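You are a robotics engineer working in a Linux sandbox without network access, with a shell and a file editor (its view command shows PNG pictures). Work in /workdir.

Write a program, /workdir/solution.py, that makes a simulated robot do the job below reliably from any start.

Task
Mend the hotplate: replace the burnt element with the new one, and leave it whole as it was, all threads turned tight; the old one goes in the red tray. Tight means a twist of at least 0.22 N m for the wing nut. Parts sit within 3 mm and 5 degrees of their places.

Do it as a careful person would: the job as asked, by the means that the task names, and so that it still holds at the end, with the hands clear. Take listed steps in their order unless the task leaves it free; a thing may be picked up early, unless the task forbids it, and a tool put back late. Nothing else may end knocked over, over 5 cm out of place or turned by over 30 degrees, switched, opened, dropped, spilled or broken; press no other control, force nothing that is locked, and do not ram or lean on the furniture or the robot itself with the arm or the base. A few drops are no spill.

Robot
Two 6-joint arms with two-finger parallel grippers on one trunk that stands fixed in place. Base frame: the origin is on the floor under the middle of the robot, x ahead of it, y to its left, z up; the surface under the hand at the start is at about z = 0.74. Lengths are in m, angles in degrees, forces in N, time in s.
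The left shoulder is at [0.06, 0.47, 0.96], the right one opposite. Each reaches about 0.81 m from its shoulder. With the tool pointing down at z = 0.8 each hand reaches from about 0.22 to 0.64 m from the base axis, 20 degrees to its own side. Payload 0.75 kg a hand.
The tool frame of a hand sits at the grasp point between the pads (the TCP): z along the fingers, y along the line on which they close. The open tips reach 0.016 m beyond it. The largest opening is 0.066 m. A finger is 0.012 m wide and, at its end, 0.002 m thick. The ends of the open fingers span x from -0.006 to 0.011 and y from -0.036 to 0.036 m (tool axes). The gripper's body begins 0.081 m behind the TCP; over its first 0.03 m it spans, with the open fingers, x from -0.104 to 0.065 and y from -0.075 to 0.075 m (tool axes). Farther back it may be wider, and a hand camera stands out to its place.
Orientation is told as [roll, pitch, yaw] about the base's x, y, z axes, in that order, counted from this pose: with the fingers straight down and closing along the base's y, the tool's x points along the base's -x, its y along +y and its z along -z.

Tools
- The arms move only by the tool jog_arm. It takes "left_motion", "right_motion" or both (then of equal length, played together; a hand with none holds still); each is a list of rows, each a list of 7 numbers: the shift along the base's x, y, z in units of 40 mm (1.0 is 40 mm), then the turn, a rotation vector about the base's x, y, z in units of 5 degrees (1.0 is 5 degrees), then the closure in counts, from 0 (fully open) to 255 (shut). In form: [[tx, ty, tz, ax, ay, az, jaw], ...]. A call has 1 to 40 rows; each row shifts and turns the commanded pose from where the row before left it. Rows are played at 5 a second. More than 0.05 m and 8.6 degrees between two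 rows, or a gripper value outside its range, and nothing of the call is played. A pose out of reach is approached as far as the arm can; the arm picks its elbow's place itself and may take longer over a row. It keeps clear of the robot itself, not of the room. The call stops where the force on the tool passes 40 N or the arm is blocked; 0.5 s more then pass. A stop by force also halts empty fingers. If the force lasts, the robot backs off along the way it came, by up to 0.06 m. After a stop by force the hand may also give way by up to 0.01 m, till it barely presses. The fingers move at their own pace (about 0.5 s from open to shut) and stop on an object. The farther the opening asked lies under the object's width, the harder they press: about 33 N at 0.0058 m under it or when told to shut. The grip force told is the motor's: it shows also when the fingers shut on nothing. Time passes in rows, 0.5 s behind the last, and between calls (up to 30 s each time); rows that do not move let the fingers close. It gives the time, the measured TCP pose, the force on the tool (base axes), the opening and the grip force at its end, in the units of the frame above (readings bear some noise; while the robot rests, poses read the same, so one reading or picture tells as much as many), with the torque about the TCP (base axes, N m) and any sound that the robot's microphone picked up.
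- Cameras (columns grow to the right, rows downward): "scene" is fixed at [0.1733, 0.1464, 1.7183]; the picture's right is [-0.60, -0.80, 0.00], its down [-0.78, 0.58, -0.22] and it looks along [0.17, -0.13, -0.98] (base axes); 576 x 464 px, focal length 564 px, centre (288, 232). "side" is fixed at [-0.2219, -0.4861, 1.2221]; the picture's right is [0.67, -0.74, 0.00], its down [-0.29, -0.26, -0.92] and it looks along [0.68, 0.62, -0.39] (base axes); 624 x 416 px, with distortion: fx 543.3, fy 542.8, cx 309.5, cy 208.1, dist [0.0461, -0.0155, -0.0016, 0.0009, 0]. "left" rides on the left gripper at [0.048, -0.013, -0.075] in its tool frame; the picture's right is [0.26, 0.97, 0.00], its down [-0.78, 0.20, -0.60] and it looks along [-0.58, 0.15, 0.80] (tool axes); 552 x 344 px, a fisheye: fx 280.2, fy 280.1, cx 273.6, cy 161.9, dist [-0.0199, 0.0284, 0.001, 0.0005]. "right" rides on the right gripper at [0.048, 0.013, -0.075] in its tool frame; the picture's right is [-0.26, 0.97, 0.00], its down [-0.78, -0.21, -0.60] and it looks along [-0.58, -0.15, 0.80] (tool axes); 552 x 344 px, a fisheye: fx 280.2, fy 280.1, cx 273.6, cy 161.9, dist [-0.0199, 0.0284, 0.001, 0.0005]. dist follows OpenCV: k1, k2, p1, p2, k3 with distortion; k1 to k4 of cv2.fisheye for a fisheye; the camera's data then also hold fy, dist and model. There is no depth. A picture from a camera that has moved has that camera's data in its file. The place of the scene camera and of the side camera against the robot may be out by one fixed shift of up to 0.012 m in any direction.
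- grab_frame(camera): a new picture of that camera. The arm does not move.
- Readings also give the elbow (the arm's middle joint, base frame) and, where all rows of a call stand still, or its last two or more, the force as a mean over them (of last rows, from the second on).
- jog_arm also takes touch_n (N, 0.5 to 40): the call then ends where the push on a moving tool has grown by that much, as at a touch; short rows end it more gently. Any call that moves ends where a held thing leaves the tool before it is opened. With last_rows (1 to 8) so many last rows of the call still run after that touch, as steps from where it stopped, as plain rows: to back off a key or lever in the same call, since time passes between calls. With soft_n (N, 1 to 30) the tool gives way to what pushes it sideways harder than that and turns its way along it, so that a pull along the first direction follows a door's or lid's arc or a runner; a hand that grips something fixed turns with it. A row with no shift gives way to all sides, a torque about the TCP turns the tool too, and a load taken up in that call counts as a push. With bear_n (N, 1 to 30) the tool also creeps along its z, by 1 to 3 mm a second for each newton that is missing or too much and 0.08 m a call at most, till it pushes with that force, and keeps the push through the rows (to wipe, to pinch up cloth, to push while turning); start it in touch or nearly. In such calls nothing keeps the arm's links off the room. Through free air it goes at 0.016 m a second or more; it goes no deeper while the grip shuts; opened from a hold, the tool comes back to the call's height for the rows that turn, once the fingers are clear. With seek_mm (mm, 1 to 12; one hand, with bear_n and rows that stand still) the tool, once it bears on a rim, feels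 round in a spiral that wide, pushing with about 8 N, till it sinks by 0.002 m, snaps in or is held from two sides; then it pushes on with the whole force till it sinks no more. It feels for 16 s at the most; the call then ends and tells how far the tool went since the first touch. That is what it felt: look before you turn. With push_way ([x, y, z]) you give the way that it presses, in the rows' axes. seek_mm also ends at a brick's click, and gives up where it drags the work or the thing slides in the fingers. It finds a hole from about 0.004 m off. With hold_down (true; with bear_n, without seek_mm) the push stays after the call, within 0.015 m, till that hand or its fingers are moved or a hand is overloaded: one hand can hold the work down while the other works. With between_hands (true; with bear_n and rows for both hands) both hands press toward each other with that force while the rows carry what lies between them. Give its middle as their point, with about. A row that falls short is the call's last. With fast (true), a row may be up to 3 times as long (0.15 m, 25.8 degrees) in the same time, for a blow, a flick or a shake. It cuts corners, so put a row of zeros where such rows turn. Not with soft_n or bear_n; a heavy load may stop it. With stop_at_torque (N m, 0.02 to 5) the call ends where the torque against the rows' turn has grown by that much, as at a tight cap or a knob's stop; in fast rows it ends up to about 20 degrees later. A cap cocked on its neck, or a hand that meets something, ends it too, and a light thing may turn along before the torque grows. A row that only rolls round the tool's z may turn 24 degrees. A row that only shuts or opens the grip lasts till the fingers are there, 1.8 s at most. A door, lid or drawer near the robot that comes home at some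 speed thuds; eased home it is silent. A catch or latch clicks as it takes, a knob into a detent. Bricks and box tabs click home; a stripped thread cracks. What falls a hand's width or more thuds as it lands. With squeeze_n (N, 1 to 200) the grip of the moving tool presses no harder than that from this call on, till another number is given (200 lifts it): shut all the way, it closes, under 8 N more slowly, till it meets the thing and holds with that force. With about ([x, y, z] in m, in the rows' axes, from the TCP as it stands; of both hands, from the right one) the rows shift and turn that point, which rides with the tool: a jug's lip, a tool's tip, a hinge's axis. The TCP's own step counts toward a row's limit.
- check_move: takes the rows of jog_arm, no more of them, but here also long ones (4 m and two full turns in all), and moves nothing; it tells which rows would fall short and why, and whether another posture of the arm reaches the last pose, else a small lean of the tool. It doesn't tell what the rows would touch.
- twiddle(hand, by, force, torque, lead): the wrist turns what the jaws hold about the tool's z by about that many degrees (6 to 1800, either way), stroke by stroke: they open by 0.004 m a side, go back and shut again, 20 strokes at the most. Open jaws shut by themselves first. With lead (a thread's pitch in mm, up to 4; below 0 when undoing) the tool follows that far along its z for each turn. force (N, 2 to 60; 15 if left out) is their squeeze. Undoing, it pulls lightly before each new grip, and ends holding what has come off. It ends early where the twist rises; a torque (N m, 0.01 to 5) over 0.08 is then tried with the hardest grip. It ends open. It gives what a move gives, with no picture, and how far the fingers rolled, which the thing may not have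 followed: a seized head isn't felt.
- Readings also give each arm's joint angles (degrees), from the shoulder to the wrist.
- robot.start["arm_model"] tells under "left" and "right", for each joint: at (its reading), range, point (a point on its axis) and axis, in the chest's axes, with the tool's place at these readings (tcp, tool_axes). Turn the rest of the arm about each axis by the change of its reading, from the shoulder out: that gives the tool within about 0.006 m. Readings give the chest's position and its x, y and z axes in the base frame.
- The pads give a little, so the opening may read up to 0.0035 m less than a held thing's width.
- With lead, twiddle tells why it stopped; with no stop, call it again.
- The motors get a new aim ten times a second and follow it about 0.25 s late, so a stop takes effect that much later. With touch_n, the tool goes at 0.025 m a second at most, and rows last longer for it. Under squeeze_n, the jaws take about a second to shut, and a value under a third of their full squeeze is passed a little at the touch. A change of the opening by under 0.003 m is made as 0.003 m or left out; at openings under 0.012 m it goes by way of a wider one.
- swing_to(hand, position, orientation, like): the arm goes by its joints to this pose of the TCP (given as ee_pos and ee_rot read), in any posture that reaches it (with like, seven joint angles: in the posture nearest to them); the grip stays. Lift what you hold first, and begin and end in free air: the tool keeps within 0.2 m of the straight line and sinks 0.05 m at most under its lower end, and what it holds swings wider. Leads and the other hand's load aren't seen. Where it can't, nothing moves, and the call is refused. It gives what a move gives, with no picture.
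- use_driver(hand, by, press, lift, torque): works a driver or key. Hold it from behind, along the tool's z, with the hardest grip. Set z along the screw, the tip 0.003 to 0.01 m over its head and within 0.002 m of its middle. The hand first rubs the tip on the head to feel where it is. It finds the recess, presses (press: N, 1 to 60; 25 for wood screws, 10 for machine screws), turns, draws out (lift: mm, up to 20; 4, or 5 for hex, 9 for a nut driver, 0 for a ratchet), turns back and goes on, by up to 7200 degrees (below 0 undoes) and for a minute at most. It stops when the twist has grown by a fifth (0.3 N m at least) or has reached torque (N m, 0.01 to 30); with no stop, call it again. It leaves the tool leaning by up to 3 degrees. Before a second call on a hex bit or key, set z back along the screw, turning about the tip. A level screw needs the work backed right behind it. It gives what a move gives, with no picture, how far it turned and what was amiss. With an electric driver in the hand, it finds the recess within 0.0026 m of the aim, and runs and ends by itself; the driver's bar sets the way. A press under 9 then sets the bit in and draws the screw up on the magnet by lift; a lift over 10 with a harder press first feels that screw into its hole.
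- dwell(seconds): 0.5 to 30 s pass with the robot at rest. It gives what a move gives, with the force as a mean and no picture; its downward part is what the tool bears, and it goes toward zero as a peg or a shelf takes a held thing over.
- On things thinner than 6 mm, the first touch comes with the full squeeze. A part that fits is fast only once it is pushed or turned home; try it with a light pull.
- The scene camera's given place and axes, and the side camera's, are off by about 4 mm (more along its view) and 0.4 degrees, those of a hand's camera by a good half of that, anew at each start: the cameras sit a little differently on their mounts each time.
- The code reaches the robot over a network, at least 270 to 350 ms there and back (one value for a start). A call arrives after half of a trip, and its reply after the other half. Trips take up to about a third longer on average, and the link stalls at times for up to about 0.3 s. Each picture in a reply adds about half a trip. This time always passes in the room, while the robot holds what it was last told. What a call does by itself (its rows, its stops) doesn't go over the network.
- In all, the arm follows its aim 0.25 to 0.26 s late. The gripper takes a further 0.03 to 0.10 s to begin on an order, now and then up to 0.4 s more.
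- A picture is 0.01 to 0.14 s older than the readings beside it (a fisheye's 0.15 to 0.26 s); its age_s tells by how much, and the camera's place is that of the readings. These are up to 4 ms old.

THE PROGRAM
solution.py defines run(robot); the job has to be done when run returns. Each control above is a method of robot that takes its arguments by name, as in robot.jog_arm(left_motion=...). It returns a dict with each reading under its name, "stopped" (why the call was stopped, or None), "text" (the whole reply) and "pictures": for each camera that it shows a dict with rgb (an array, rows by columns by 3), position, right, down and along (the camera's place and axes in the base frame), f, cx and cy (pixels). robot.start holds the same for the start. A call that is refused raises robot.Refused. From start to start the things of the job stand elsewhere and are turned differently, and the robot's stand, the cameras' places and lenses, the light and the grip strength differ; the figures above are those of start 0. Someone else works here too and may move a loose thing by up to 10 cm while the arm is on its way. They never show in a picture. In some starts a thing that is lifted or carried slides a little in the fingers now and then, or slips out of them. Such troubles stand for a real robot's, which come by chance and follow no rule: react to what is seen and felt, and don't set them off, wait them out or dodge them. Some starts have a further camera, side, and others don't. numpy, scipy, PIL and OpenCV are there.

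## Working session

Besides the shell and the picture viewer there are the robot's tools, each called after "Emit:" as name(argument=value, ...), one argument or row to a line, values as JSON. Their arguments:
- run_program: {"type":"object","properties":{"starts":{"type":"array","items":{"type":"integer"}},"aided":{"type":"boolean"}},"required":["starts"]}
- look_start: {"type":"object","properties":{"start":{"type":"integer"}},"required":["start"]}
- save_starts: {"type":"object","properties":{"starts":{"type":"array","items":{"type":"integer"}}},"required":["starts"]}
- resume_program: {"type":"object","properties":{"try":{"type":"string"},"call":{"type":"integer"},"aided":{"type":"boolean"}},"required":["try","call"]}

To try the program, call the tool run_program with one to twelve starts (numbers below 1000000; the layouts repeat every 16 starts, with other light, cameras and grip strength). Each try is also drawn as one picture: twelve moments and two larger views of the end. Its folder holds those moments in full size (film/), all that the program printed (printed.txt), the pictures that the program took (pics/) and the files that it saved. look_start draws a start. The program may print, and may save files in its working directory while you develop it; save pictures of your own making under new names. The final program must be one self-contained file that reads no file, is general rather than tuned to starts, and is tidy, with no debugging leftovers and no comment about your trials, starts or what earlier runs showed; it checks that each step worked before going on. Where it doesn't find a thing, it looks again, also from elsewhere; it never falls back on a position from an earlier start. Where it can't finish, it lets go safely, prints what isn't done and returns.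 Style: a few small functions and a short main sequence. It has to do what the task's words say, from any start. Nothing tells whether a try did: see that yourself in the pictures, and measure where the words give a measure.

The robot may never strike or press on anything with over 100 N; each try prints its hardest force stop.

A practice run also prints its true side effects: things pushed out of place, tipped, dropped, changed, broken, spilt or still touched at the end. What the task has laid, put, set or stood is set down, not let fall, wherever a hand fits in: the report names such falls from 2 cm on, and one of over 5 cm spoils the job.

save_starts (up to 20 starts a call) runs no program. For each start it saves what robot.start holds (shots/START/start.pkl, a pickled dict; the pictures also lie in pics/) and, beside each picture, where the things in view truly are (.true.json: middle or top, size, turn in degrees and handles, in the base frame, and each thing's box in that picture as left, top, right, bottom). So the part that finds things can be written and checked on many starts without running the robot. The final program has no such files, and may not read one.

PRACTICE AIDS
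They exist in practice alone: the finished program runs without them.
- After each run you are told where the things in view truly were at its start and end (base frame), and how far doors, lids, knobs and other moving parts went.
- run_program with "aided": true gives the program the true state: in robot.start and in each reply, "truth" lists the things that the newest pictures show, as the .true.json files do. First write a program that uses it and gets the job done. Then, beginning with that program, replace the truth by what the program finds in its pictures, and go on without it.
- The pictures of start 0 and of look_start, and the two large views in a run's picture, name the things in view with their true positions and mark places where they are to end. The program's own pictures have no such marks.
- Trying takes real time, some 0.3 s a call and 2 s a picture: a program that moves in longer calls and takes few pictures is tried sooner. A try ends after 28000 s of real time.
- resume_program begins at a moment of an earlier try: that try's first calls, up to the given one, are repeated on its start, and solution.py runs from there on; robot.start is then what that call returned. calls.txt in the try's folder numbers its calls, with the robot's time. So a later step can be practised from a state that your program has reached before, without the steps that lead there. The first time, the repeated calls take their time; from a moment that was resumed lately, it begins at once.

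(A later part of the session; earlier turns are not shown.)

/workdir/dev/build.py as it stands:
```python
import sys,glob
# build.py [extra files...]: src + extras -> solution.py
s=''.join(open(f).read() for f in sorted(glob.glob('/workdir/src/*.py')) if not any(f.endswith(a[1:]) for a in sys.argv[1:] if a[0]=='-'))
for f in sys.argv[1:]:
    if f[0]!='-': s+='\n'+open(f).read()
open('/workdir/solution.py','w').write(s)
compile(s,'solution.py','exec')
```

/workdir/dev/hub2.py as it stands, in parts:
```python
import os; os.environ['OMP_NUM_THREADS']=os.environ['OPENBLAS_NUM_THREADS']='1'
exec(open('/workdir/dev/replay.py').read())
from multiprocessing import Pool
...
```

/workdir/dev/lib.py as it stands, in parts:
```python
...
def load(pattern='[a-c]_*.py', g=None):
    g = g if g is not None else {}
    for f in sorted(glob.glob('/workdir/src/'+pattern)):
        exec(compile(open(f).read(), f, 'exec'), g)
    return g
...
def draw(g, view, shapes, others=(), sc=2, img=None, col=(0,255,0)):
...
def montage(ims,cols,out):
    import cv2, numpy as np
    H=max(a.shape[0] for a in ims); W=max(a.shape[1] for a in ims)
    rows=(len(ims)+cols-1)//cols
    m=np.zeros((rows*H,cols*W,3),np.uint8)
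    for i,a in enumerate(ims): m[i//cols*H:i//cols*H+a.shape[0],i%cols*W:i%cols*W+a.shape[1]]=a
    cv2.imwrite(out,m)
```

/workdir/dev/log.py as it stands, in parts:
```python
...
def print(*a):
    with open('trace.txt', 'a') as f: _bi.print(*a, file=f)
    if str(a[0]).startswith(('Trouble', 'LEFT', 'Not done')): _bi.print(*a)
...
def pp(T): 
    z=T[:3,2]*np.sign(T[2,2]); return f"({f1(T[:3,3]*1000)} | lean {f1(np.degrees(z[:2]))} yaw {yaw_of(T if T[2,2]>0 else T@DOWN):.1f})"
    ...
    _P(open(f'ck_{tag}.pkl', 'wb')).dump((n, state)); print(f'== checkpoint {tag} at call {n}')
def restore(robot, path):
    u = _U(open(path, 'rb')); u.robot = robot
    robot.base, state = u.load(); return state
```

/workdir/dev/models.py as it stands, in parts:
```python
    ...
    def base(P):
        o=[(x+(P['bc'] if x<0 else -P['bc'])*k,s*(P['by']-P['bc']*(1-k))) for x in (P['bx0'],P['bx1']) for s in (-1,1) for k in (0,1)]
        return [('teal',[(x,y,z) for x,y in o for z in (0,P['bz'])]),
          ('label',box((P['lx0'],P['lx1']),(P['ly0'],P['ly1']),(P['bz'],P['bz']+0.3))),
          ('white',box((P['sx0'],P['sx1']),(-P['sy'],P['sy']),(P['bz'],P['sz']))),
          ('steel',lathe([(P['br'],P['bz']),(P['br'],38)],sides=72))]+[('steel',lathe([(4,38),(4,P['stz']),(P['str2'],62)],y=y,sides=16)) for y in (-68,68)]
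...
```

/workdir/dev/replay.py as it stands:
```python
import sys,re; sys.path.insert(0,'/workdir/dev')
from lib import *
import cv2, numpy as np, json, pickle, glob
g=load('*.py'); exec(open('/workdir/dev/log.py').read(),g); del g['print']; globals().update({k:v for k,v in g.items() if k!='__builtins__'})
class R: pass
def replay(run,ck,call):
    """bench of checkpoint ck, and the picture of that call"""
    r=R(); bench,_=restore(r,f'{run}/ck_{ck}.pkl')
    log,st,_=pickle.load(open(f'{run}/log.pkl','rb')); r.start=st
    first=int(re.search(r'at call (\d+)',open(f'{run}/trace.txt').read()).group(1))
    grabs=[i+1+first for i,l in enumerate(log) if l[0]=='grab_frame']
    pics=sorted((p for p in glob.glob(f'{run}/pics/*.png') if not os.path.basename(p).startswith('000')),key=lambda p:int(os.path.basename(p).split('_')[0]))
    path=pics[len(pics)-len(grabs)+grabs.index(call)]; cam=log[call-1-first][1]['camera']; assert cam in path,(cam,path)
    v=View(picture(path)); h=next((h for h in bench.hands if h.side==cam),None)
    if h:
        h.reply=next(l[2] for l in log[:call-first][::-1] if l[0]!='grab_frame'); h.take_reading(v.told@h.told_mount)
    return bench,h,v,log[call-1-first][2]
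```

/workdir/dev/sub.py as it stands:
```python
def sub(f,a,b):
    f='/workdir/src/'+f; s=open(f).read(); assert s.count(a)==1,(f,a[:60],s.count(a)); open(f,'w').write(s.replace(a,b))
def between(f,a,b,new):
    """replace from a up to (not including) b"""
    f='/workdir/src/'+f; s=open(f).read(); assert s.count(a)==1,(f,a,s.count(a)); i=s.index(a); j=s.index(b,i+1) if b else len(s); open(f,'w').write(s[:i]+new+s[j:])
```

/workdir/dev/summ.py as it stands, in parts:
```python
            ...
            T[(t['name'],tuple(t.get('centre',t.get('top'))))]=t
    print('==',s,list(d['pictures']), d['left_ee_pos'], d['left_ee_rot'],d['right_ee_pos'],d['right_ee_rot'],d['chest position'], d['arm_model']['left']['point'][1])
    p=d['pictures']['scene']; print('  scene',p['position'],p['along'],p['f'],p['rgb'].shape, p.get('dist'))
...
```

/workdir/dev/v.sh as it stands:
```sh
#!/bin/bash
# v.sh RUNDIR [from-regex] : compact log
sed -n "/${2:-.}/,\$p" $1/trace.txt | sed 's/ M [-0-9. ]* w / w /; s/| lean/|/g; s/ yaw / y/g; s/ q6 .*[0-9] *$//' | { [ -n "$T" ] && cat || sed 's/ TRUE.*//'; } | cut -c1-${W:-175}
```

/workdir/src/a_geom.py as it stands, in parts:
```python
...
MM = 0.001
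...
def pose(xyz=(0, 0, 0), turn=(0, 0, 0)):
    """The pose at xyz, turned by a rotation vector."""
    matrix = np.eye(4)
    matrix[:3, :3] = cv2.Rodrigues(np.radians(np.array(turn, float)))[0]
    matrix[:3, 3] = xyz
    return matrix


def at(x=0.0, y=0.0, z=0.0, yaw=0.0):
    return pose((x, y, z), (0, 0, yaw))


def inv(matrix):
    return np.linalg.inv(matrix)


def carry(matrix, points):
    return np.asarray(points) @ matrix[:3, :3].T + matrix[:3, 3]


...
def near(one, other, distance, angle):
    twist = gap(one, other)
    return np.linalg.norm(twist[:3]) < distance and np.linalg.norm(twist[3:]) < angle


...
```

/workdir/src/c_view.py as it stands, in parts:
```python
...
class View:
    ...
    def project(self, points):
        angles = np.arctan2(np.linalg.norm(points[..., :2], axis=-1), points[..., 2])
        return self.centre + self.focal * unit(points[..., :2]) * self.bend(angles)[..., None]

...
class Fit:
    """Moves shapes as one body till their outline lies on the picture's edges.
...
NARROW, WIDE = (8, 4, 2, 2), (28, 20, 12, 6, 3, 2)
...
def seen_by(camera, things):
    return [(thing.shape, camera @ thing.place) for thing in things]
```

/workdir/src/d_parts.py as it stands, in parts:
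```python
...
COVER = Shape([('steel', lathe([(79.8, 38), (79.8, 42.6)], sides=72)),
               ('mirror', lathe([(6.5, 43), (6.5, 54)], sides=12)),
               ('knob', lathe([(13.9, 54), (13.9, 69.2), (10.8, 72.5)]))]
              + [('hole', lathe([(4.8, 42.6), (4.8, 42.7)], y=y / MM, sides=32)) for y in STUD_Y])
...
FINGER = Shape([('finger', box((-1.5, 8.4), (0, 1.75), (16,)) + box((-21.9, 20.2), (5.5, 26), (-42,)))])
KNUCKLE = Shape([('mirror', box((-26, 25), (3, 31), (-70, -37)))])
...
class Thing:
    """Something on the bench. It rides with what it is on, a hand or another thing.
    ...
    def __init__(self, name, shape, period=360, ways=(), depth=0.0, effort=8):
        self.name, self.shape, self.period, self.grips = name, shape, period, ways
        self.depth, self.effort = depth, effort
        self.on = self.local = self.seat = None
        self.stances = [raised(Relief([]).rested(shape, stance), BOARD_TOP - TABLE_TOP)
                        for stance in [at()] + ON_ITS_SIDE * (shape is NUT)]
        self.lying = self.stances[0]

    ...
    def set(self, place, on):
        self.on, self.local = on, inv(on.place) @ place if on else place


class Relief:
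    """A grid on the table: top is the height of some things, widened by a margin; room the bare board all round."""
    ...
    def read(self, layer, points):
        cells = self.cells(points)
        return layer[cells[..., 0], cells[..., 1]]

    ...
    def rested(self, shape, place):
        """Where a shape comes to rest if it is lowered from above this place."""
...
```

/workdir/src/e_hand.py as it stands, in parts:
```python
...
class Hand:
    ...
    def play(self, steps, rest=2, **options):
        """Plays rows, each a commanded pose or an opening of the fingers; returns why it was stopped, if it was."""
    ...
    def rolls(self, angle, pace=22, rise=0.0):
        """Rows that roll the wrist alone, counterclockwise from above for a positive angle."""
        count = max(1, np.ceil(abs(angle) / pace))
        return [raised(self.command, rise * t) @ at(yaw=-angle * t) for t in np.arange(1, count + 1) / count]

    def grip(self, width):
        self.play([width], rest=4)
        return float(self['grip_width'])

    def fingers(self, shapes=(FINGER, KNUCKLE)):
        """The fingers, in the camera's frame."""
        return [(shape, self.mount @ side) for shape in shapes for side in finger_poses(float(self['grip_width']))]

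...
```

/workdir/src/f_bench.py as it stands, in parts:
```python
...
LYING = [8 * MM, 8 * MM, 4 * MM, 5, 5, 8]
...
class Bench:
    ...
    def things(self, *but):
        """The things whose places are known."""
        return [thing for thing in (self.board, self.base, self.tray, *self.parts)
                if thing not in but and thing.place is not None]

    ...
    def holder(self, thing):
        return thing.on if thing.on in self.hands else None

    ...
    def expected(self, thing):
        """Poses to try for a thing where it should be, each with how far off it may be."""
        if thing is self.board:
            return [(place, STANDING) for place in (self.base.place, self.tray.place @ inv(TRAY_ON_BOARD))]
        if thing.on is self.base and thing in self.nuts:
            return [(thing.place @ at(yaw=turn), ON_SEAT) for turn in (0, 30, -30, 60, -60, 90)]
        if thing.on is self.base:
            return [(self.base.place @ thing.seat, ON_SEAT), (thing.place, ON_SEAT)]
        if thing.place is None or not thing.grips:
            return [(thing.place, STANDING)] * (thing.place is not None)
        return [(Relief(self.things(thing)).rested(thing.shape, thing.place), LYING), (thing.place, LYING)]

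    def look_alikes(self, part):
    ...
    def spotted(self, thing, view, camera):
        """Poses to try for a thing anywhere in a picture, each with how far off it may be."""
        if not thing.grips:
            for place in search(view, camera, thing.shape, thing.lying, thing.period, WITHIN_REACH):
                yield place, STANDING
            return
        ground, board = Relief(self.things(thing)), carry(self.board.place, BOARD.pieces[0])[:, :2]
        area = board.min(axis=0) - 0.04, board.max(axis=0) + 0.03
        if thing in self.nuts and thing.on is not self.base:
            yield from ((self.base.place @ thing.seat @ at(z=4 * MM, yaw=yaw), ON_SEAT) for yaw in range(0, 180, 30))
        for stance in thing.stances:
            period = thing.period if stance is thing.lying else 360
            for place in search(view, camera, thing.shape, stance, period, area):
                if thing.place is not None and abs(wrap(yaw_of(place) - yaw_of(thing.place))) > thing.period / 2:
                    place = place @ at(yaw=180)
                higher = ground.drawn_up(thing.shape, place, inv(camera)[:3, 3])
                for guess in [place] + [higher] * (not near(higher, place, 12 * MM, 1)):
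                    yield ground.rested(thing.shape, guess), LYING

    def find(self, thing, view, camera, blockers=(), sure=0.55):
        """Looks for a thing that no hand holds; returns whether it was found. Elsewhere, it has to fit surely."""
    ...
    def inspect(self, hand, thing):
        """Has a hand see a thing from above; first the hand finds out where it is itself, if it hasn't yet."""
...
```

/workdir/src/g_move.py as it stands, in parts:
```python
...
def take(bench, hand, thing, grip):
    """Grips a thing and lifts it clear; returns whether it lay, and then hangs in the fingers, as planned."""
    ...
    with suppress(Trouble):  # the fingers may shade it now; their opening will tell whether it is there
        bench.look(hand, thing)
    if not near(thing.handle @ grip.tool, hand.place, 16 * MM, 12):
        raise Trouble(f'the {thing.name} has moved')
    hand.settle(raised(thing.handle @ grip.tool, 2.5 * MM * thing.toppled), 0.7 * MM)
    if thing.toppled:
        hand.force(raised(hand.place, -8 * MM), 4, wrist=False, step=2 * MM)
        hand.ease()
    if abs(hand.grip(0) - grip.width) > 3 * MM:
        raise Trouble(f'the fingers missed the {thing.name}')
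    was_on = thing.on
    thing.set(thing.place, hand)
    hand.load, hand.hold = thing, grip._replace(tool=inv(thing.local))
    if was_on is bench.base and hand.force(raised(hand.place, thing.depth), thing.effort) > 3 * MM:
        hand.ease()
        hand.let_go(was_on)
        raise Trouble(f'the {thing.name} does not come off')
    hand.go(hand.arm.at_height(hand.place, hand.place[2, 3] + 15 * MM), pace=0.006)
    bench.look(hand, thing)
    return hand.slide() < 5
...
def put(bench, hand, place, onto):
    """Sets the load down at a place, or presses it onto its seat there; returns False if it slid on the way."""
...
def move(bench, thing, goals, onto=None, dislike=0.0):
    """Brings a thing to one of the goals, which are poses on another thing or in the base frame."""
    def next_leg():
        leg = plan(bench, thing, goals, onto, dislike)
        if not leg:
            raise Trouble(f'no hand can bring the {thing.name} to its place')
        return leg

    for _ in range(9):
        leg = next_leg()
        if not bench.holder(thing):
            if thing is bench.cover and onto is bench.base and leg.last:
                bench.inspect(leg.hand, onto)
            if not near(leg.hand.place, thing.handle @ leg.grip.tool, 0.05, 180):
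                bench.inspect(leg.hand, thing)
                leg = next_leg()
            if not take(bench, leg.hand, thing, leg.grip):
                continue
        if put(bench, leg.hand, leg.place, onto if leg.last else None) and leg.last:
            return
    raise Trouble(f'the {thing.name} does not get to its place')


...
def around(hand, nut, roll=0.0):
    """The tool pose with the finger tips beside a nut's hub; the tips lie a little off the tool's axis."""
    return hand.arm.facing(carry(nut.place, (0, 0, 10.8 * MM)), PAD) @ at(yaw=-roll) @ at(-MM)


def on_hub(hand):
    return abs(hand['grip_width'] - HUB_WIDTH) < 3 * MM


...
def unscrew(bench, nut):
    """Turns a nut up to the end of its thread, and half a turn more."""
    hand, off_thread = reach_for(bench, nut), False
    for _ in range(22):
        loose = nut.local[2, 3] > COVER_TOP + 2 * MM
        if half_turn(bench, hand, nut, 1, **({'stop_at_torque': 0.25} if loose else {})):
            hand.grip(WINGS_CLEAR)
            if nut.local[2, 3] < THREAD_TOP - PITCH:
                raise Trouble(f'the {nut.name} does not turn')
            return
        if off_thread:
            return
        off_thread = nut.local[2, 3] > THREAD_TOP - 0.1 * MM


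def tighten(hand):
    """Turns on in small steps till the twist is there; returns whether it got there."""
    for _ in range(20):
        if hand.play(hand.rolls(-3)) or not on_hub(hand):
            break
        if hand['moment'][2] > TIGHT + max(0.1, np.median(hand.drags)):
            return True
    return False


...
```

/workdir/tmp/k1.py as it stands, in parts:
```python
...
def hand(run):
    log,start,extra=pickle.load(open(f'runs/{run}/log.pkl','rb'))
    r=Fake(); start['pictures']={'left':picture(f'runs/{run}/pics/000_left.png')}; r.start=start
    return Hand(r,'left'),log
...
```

```bash
cd /workdir && W=210 T=1 dev/v.sh runs/023_start48 | grep -A44 "^Trouble" | grep -vE "go miss|find (left|right|board|tray|new)" | cut -c1-200; echo;  W=210 dev/v.sh runs/023_start47 | grep -B12 -A24 "^Trouble" | grep -vE "go miss|find (left|right|board|cover)" | cut -c1-170
```

```text
Trouble: the cover slipped out of the fingers.
     #336 find hotplate True 0.83/480/n1 d -0.3 -0.1 0.0 0.0 0.0 -0.1 at (386.5 184.3 752.0 | 0.0 0.0 y0.0) on None TRUE [([0.37, 0.18, 0.783], -90.0, 0)]
     #336 find cover False 0.30/352/n10 d  at  on None TRUE [([0.371, 0.187, 0.828], -88.0, 16)]
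     #337 find cover False 0.27/276/n16 d  at  on None TRUE [([0.371, 0.187, 0.828], -88.0, 16)]
     #339 loc left hotplate 0.63/100/n50 d -0.5 -0.1 -0.0 -0.0 0.2 -0.0
     #339 loc left hotplate 0.62/99/n2 d -0.0 -0.0 -0.0 -0.0 0.0 0.0
     #339 find cover True 0.96/264/n6 d -1.2 -86.9 -31.1 -0.4 -16.2 3.1 at (-2.9 7.1 21.8 | -15.4 -0.4 y3.0) on None TRUE [([0.371, 0.187, 0.828], -88.0, 16)]
  plan cover left w27 cost 3.2 from (-20.8 6.6 88.4 | -11.5 -0.2 y2.9) to (-6.7 269.7 31.0 | 4.0 0.0 y0.1) last True 0.3s
     #342 find cover True 0.97/308/n1 d 0.0 0.3 0.0 -0.1 0.0 -0.1 at (-2.9 7.4 21.8 | -15.4 -0.3 y2.9) on None TRUE [([0.371, 0.187, 0.828], -88.0, 16)]
  plan cover left w27 cost 3.2 from (-20.8 7.1 88.4 | -11.5 -0.1 y2.9) to (-6.7 269.7 31.0 | 4.0 0.0 y0.1) last True 0.4s
     #346 find cover True 0.97/242/n2 d 0.0 -0.7 0.6 -0.6 -0.4 -0.3 at (-2.9 6.8 22.4 | -15.7 0.3 y2.7) on None TRUE [([0.371, 0.187, 0.828], -88.0, 16)]
     #348 find cover True 0.87/231/n2 d 0.1 -0.0 -0.1 0.1 -0.1 0.0 at (-2.8 6.8 22.3 | -15.8 0.2 y2.8) on None TRUE [([0.371, 0.187, 0.828], -88.0, 16)]
[644.9 #353] settled 5 miss -0.1 0.0 0.4 0.0 -0.2 -0.1 (-21.1 7.0 88.4 | -11.7 0.4 y2.8) F 7.7 -6.9 -3.9 w 44.8
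[646.9 #354] gripped (-21.5 7.5 88.6 | -11.8 0.4 y2.9) F 7.0 -5.9 -0.4 w 27.2
     #356 held cover slide 1.8 0.76/213/n1 off 0.0 0.5 -0.3 -0.0 -3.5 -1.0 at (-2.3 10.3 33.9 | -18.5 -0.6 y3.5) TRUE [([0.37, 0.19, 0.839], -87.0, 19)]
     #359 held cover slide 1.9 0.78/212/n1 off -0.0 0.5 -0.3 -0.0 -3.6 -1.0 at (-6.1 269.2 -14.5 | -0.1 0.0 y-0.1) TRUE [([0.384, 0.45, 0.795], -90.0, 0)]
     #361 held cover slide 1.8 0.79/212/n1 off -0.1 0.5 -0.3 0.0 -3.5 -1.0 at (-7.6 268.9 -31.2 | -0.0 0.1 y-0.2) TRUE [([0.382, 0.45, 0.778], -90.0, 0)]
[658.9 #361] settled 0 miss 0.3 0.7 -1.8 0.1 0.0 0.2 (-6.9 269.0 37.3 | 7.5 0.0 y-1.0) F 2.4 0.5 2.8 w 27.2
[663.8 #364] forced 3 left 3.0 (-5.6 269.1 28.5 | 7.3 0.0 y-1.0) F 2.1 -0.9 9.5 w 27.2
     #368 find cover True 1.00/242/n1 d 0.8 -0.6 -2.2 -0.2 0.3 -0.2 at (-6.6 269.1 -40.2 | 0.3 0.2 y-0.1) on None TRUE [([0.384, 0.45, 0.769], -90.0, 0)]
== checkpoint 3 at call 368
== take_out burnt element  real 809s cpu 24s
  plan burnt element left w37 cost 8.3 from (-102.5 -0.0 50.0 | -0.0 -0.0 y0.0) to (-46.1 -150.3 32.1 | -4.8 -0.0 y-179.9) last False 0.5s
  plan burnt element left w37 cost 8.3 from (-102.5 -0.0 50.0 | -0.0 -0.0 y0.0) to (-46.1 -150.3 32.1 | -4.8 -0.0 y-179.9) last False 0.4s
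     #371 loc left hotplate 0.84/378/n1 d -0.8 -0.3 -0.4 -0.1 -0.0 0.1
     #371 find burnt element True 0.82/131/n1 d 0.2 0.2 -0.8 -0.1 -0.0 0.4 at (0.2 0.2 -0.8 | -0.0 0.1 y0.4) on hotplate TRUE [([0.358, 0.18, 0.788], -90.0, 0)]

     #331 find burnt element True 0.77/769/n1 d 0.9 -0.4 -1.4 0.5 -0.4 -0.5 at (-148.9 152.5 -27.6 | -0.4 -5.3 y-90.3) on None
== checkpoint 4 at call 331
== put_in new element  real 780s cpu 18s
  plan new element left w37 cost 6.3 from (-168.3 -221.3 30.7 | -8.2 2.9 y-3.4) to (-103.8 -0.0 49.9 | -8.0 0.0 y0.0) last True 0.5s
     #334 loc left tray 0.68/460/n2 d -4.4 2.5 3.9 0.1 -0.3 0.1
     #334 find new element True 0.94/721/n1 d -3.6 3.9 4.6 2.5 -1.8 -0.2 at (-68.2 -226.3 -13.8 | -2.0 -0.2 y-4.0) on None
  plan new element right w37 cost 7.9 from (-172.2 -219.3 32.6 | -2.0 -0.2 y176.0) to (-128.9 -129.0 32.1 | 0.0 -4.8 y90.2) last False 0.5s
     calibrated right False 0.0 0.0 0.0 -0.0 -0.0 0.0
     #338 loc right tray 0.00/0/n50 d 0.0 0.0 0.0 -0.0 -0.0 -0.0
Trouble: the right camera does not see the tray.
     #342 find hotplate True 0.91/597/n1 d 0.2 -0.1 0.0 0.0 0.0 0.0 at (421.2 122.9 752.0 | 0.0 0.0 y-0.4) on None
     #342 find tray True 0.90/480/n1 d 0.5 -0.2 0.0 0.0 0.0 -0.0 at (-19.5 -364.7 0.0 | 0.0 0.0 y0.2) on None
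     #342 find burnt element True 0.90/840/n1 d -3.2 -0.1 -0.1 -1.1 2.1 0.5 at (-152.3 152.6 -27.8 | 1.7 -4.1 y-90.0) on None
     #342 find new element True 0.94/781/n1 d 4.7 -2.4 -9.1 0.2 1.4 0.2 at (-63.8 -228.5 -22.9 | -0.6 -0.3 y-3.8) on None
  plan new element right w37 cost 8.0 from (-166.7 -222.0 26.0 | -0.6 -0.3 y176.2) to (-129.3 -129.4 32.1 | 0.0 -4.8 y90.3) last False 0.5s
     calibrated right True 1.0 -1.8 2.9 -0.0 -0.0 -0.1
     #345 loc right tray 0.97/311/n1 d -22.1 -3.4 1.0 1.4 0.4 -4.4
     #345 loc right tray 0.97/310/n1 d -0.9 1.5 -0.4 0.1 -0.2 -0.0
     #347 loc right tray 0.91/244/n1 d -0.5 0.1 -0.2 -0.0 0.3 0.0
     #347 find new element True 0.92/776/n1 d -0.0 1.1 6.6 -0.9 -0.8 -0.1 at (-63.9 -227.5 -16.3 | -1.5 0.5 y-3.9) on None
  plan new element right w37 cost 5.6 from (-167.4 -220.0 31.0 | -1.5 0.5 y-3.9) to (-155.4 -113.0 32.1 | 1.3 -4.6 y-74.7) last False 0.4s
     #350 loc right tray 0.87/289/n1 d -0.4 0.6 -0.2 0.1 -0.1 0.1
     #350 find new element True 0.96/779/n1 d -0.2 0.3 0.5 0.2 0.1 -0.1 at (-64.0 -227.2 -15.8 | -1.3 0.3 y-4.1) on None
     #352 loc right tray 0.96/227/n1 d -1.2 -0.8 -1.6 -0.3 0.3 -0.1
```

```bash
cd /workdir && W=200 dev/v.sh runs/023_start47 | grep -B5 "^Trouble" | cut -c1-200; cat > /tmp/d3.py <<'EOF'
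exec(open('/workdir/dev/replay.py').read())
b,h,v,rep=replay('runs/023_start47',4,338)
print(h.side,pp(h.place),h['grip_width'],pp(h.mount),pp(h.told_mount)); print(v.focal,v.centre,v.dist,v.fisheye)
log,st,_=pickle.load(open('runs/023_start47/log.pkl','rb'))
for i in range(334,339): print(i+1,log[i][0],str(log[i][1])[:100],log[i][2].get('right_ee_pos'),log[i][2].get('right_ee_rot'),log[i][2].get('right_grip_width'))
im=draw(g,v,h.fingers([FINGER]),h.fingers([KNUCKLE]),sc=1)
cv2.imwrite('tmp/m1.png',im)
EOF
python3 /tmp/d3.py
```

```text
  plan new element right w37 cost 7.9 from (-172.2 -219.3 32.6 | -2.0 -0.2 y176.0) to (-128.9 -129.0 32.1 | 0.0 -4.8 y90.2) last False 0.5s
[633.6 #336] left go miss -2.2 0.6 1.2 0.4 0.5 -0.2 (-151.4 326.3 188.8 | -0.5 0.4 y0.7) F 9.0 -1.8 -1.5 w 65.9
[639.5 #337] right go miss -1.5 -0.3 0.2 -0.5 0.1 0.3 (-172.0 -219.1 72.3 | -2.2 -0.6 y175.7) F -3.5 -9.3 1.1 w 55.0
     calibrated right False 0.0 0.0 0.0 -0.0 -0.0 0.0
     #338 loc right tray 0.00/0/n50 d 0.0 0.0 0.0 -0.0 -0.0 -0.0
Trouble: the right camera does not see the tray.
right (248.9 -93.7 823.9 | lean -2.3 -0.5 yaw 175.2) 0.055 (-0.7 -5.6 89.0 | lean 0.1 -34.2 yaw -108.3) (-0.7 -5.6 89.0 | lean 0.1 -34.2 yaw -108.3)
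[280.2 280.1] [273.6 161.9] [-0.02  0.03  0.    0.  ] True
335 jog_arm {'right_motion': [[0.0, 0.0, 0.0, 0.0, -0.0, -0.0, 41], [0.0, 0.0, 0.0, 0.0, -0.0, -0.0, 41], [0.0,  [0.2688, -0.4515, 0.9436] [0.0, -0.5, 0.0] 0.055
336 jog_arm {'left_motion': [[0.0075, -0.0425, 0.19, -0.130946, -0.079706, -0.081923, 0], [-0.01, 0.7325, 0.04,  [0.2685, -0.4515, 0.9434] [0.1, -0.4, 0.0] 0.055
337 jog_arm {'right_motion': [[-0.01, 0.0, 0.035, -0.011758, -0.031486, -0.011867, 41], [-0.025, 0.41, -0.135, - [0.2472, -0.0946, 0.8243] [-0.8, 2.1, 175.2] 0.055
338 grab_frame {'camera': 'right'} None None None
339 jog_arm {'right_motion': [[0.0, 0.0, 0.0, -0.0, 0.0, -0.0, 43], [0.0, 0.0, 0.0, -0.0, 0.0, -0.0, 43], [0.0,  [0.2473, -0.0941, 0.8245] [-0.8, 2.1, 175.3] 0.055
```

View /workdir/tmp/m1.png

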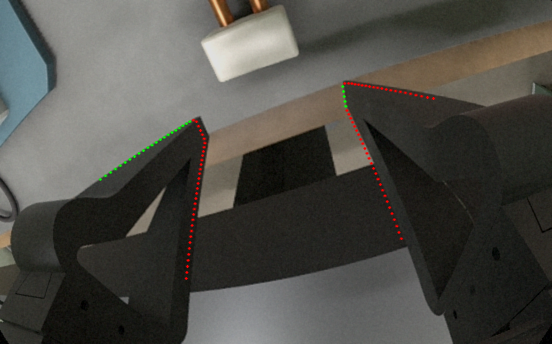

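```bash
cd /workdir && cat > /tmp/d4.py <<'EOF'
exec(open('/workdir/dev/replay.py').read())
ims=[]
for call in (336,337):
    b,h,v,rep=replay('runs/023_start48',2,call); cam=inv(v.told); c=b.cover
    c.set(b.base.place@at(0,.094,.052),None)
    print('base',b.find(b.base,v,cam),pp(b.base.place))
    others=seen_by(cam,b.things(c))
    for place,spread in b.expected(c)+list(b.spotted(c,v,cam))+[(b.base.place@pose((-.003,.007,.022),(0,-15.4,0))@at(),LYING)]:
        fs=[Fit(v,[(COVER,cam@place)],others,cam@place,spread,r) for r in (NARROW,WIDE)]
        print(pp(inv(b.base.place)@place),[(round(float(f.share),2),f.count) for f in fs])
    px=v.project(carry(cam,b.base.place[:3,3])).astype(int)
    ims.append(draw(g,v,[(COVER,cam@place)],others,sc=3)[max(px[1]*3-300,0):px[1]*3+250,max(px[0]*3-300,0):px[0]*3+300])
montage(ims,2,'tmp/m1.png')
EOF
python3 /tmp/d4.py
```

```text
base True (386.5 184.3 752.0 | lean 0.0 0.0 yaw 0.0)
(0.2 84.7 -6.8 | lean -0.0 11.5 yaw 0.1) [(0.19, 350), (0.28, 349)]
(0.2 94.1 52.0 | lean 0.0 0.0 yaw 0.1) [(0.13, 352), (0.1, 352)]
(-201.1 -7.8 -37.4 | lean -5.8 -0.2 yaw -0.0) [(0.3, 352), (0.32, 349)]
(-205.7 107.0 -38.0 | lean 0.0 0.0 yaw -0.0) [(0.28, 352), (0.28, 352)]
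(-11.2 -259.7 -2.9 | lean 3.4 -1.2 yaw 87.9) [(0.17, 352), (0.3, 328)]
(-19.6 -254.9 -2.9 | lean 3.2 -1.6 yaw 87.9) [(0.26, 352), (0.28, 344)]
(-205.7 167.0 -38.0 | lean 0.0 0.0 yaw -0.0) [(0.25, 323), (0.24, 346)]
(-3.0 7.0 22.0 | lean -15.2 -0.0 yaw -0.0) [(1.0, 352), (1.0, 352)]
base True (392.7 184.2 752.0 | lean 0.0 0.0 yaw 0.0)
(-5.7 85.3 -6.9 | lean -0.6 10.9 yaw 0.1) [(0.11, 245), (0.21, 243)]
(-6.1 94.2 52.0 | lean 0.0 0.0 yaw 0.1) [(0.18, 348), (0.17, 351)]
(-99.5 -3.0 9.3 | lean 0.0 0.0 yaw -36.0) [(0.09, 348), (0.08, 349)]
(-104.6 58.4 -7.4 | lean -9.7 17.0 yaw -34.7) [(0.23, 239), (0.26, 255)]
(-99.5 -0.5 9.3 | lean 0.0 0.0 yaw 56.0) [(0.19, 348), (0.13, 348)]
(-105.6 60.3 -7.9 | lean -8.4 17.4 yaw 54.5) [(0.26, 235), (0.27, 254)]
(-207.9 -474.6 -43.3 | lean -2.2 -4.1 yaw -0.1) [(0.13, 195), (0.16, 280)]
(-196.3 -395.7 -26.4 | lean -15.5 -0.5 yaw -0.1) [(0.25, 277), (0.15, 330)]
(-99.5 -3.0 9.3 | lean 0.0 0.0 yaw -0.0) [(0.15, 348), (0.13, 274)]
(-100.9 59.5 -4.5 | lean -14.2 15.7 yaw 2.1) [(0.2, 235), (0.25, 254)]
(-3.0 7.0 22.0 | lean -15.2 -0.0 yaw 0.0) [(0.24, 331), (0.22, 317)]
```

View /workdir/tmp/m1.png

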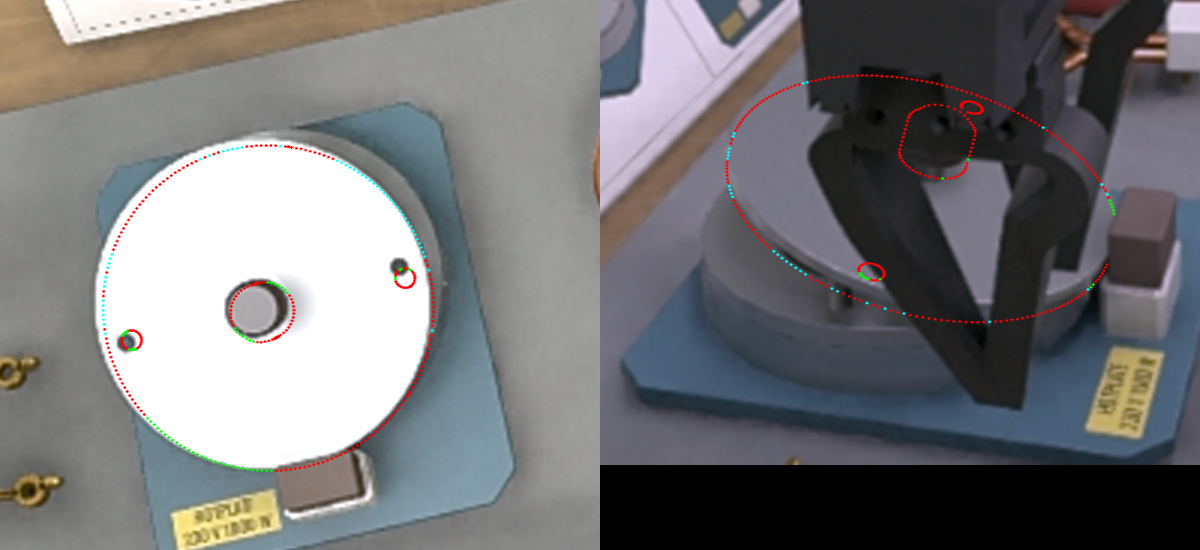

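```bash
cd /workdir && cat > /tmp/e7.py <<'EOF'
import sys; sys.path.insert(0,'/workdir/dev')
from sub import *
sub('d_parts.py',"self.on = self.local = self.seat = None","self.on = self.local = self.seat = self.lifted_from = None")
sub('f_bench.py',"""        return [(Relief(self.things(thing)).rested(thing.shape, thing.place), LYING), (thing.place, LYING)]
""","""        ground, places = Relief(self.things(thing)), (thing.place, thing.lifted_from)
        fallen = [ground.rested(thing.shape, place) for place in places if place is not None]
        return [(place, LYING) for place in (fallen[0], thing.place, *fallen[1:])]
""")
sub('f_bench.py',"""        if not thing.grips:
            return thing.set(at(""","""        thing.lifted_from = None
        if not thing.grips:
            return thing.set(at(""")
sub('g_move.py',"""    was_on = thing.on
""","""    was_on, thing.lifted_from = thing.on, thing.place
""")
between('g_move.py',"    for _ in range(9):\n        leg = next_leg()","        if put(bench","""    for _ in range(9):
        leg, looked = next_leg(), []
        while not bench.holder(thing) and leg.hand not in looked:
            looked.append(leg.hand)
            if thing is bench.cover and onto is bench.base:
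                bench.inspect(leg.hand, onto)
            if not near(leg.hand.place, thing.handle @ leg.grip.tool, 0.05, 180):
                bench.inspect(leg.hand, thing)
                leg = next_leg()
        if not bench.holder(thing) and not take(bench, leg.hand, thing, leg.grip):
            continue
""")
sub('g_move.py',"@ at(yaw=-roll) @ at(-MM)","@ at(yaw=-roll) @ at(-1.5 * MM)")
sub('g_move.py',"""    hand.grip(0)
    if not on_hub(hand):
""","""    settled = hand.place
    hand.grip(0)
    if not on_hub(hand) or (inv(settled) @ hand.place)[0, 3] > 2 * MM:  # the round hub has pushed the tips off
""")
sub('g_move.py',"    for _ in range(20):\n        if hand.play(hand.rolls(-3))","    for _ in range(22):\n        if hand.play(hand.rolls(-3))")
sub('../dev/log.py',"def restore","def restore") if 0 else None
EOF
python3 /tmp/e7.py; grep -n "def restore" -A12 dev/log.py; cat > /tmp/d4.py <<'EOF'
exec(open('/workdir/dev/replay.py').read())
Thing.lifted_from=None
for d,call in (('runs/023_start48',336),('runs/023_start53',322),('runs/023_start55',316)):
    b,h,v,rep=replay(d,2,call); cam=inv(v.told); c=b.cover
    c.lifted_from=c.place; c.set(b.base.place@at(0,.094,.052),None)
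    print('base',b.find(b.base,v,cam),b.find(c,v,cam),pp(inv(b.base.place)@c.place))
EOF
python3 /tmp/d4.py
```

```text
44:def restore(robot, path):
45-    u = _U(open(path, 'rb')); u.robot = robot
46-    robot.base, state = u.load(); return state
base True True (-2.1 8.3 29.9 | lean -15.3 -0.3 yaw 2.9)
base True True (-2.6 24.8 24.9 | lean -1.0 -10.3 yaw -0.4)
base True True (5.0 54.8 10.0 | lean -3.1 -14.0 yaw -0.6)
```

```bash
cd /workdir
awk 'length>120' src/*.py; python3 dev/build.py dev/log.py dev/trace.py && python3 -m pyflakes solution.py 2>&1 | head -5; python3 dev/plans.py | grep -c TROUBLE
```

```text
python3.13: No module named pyflakes
0
```

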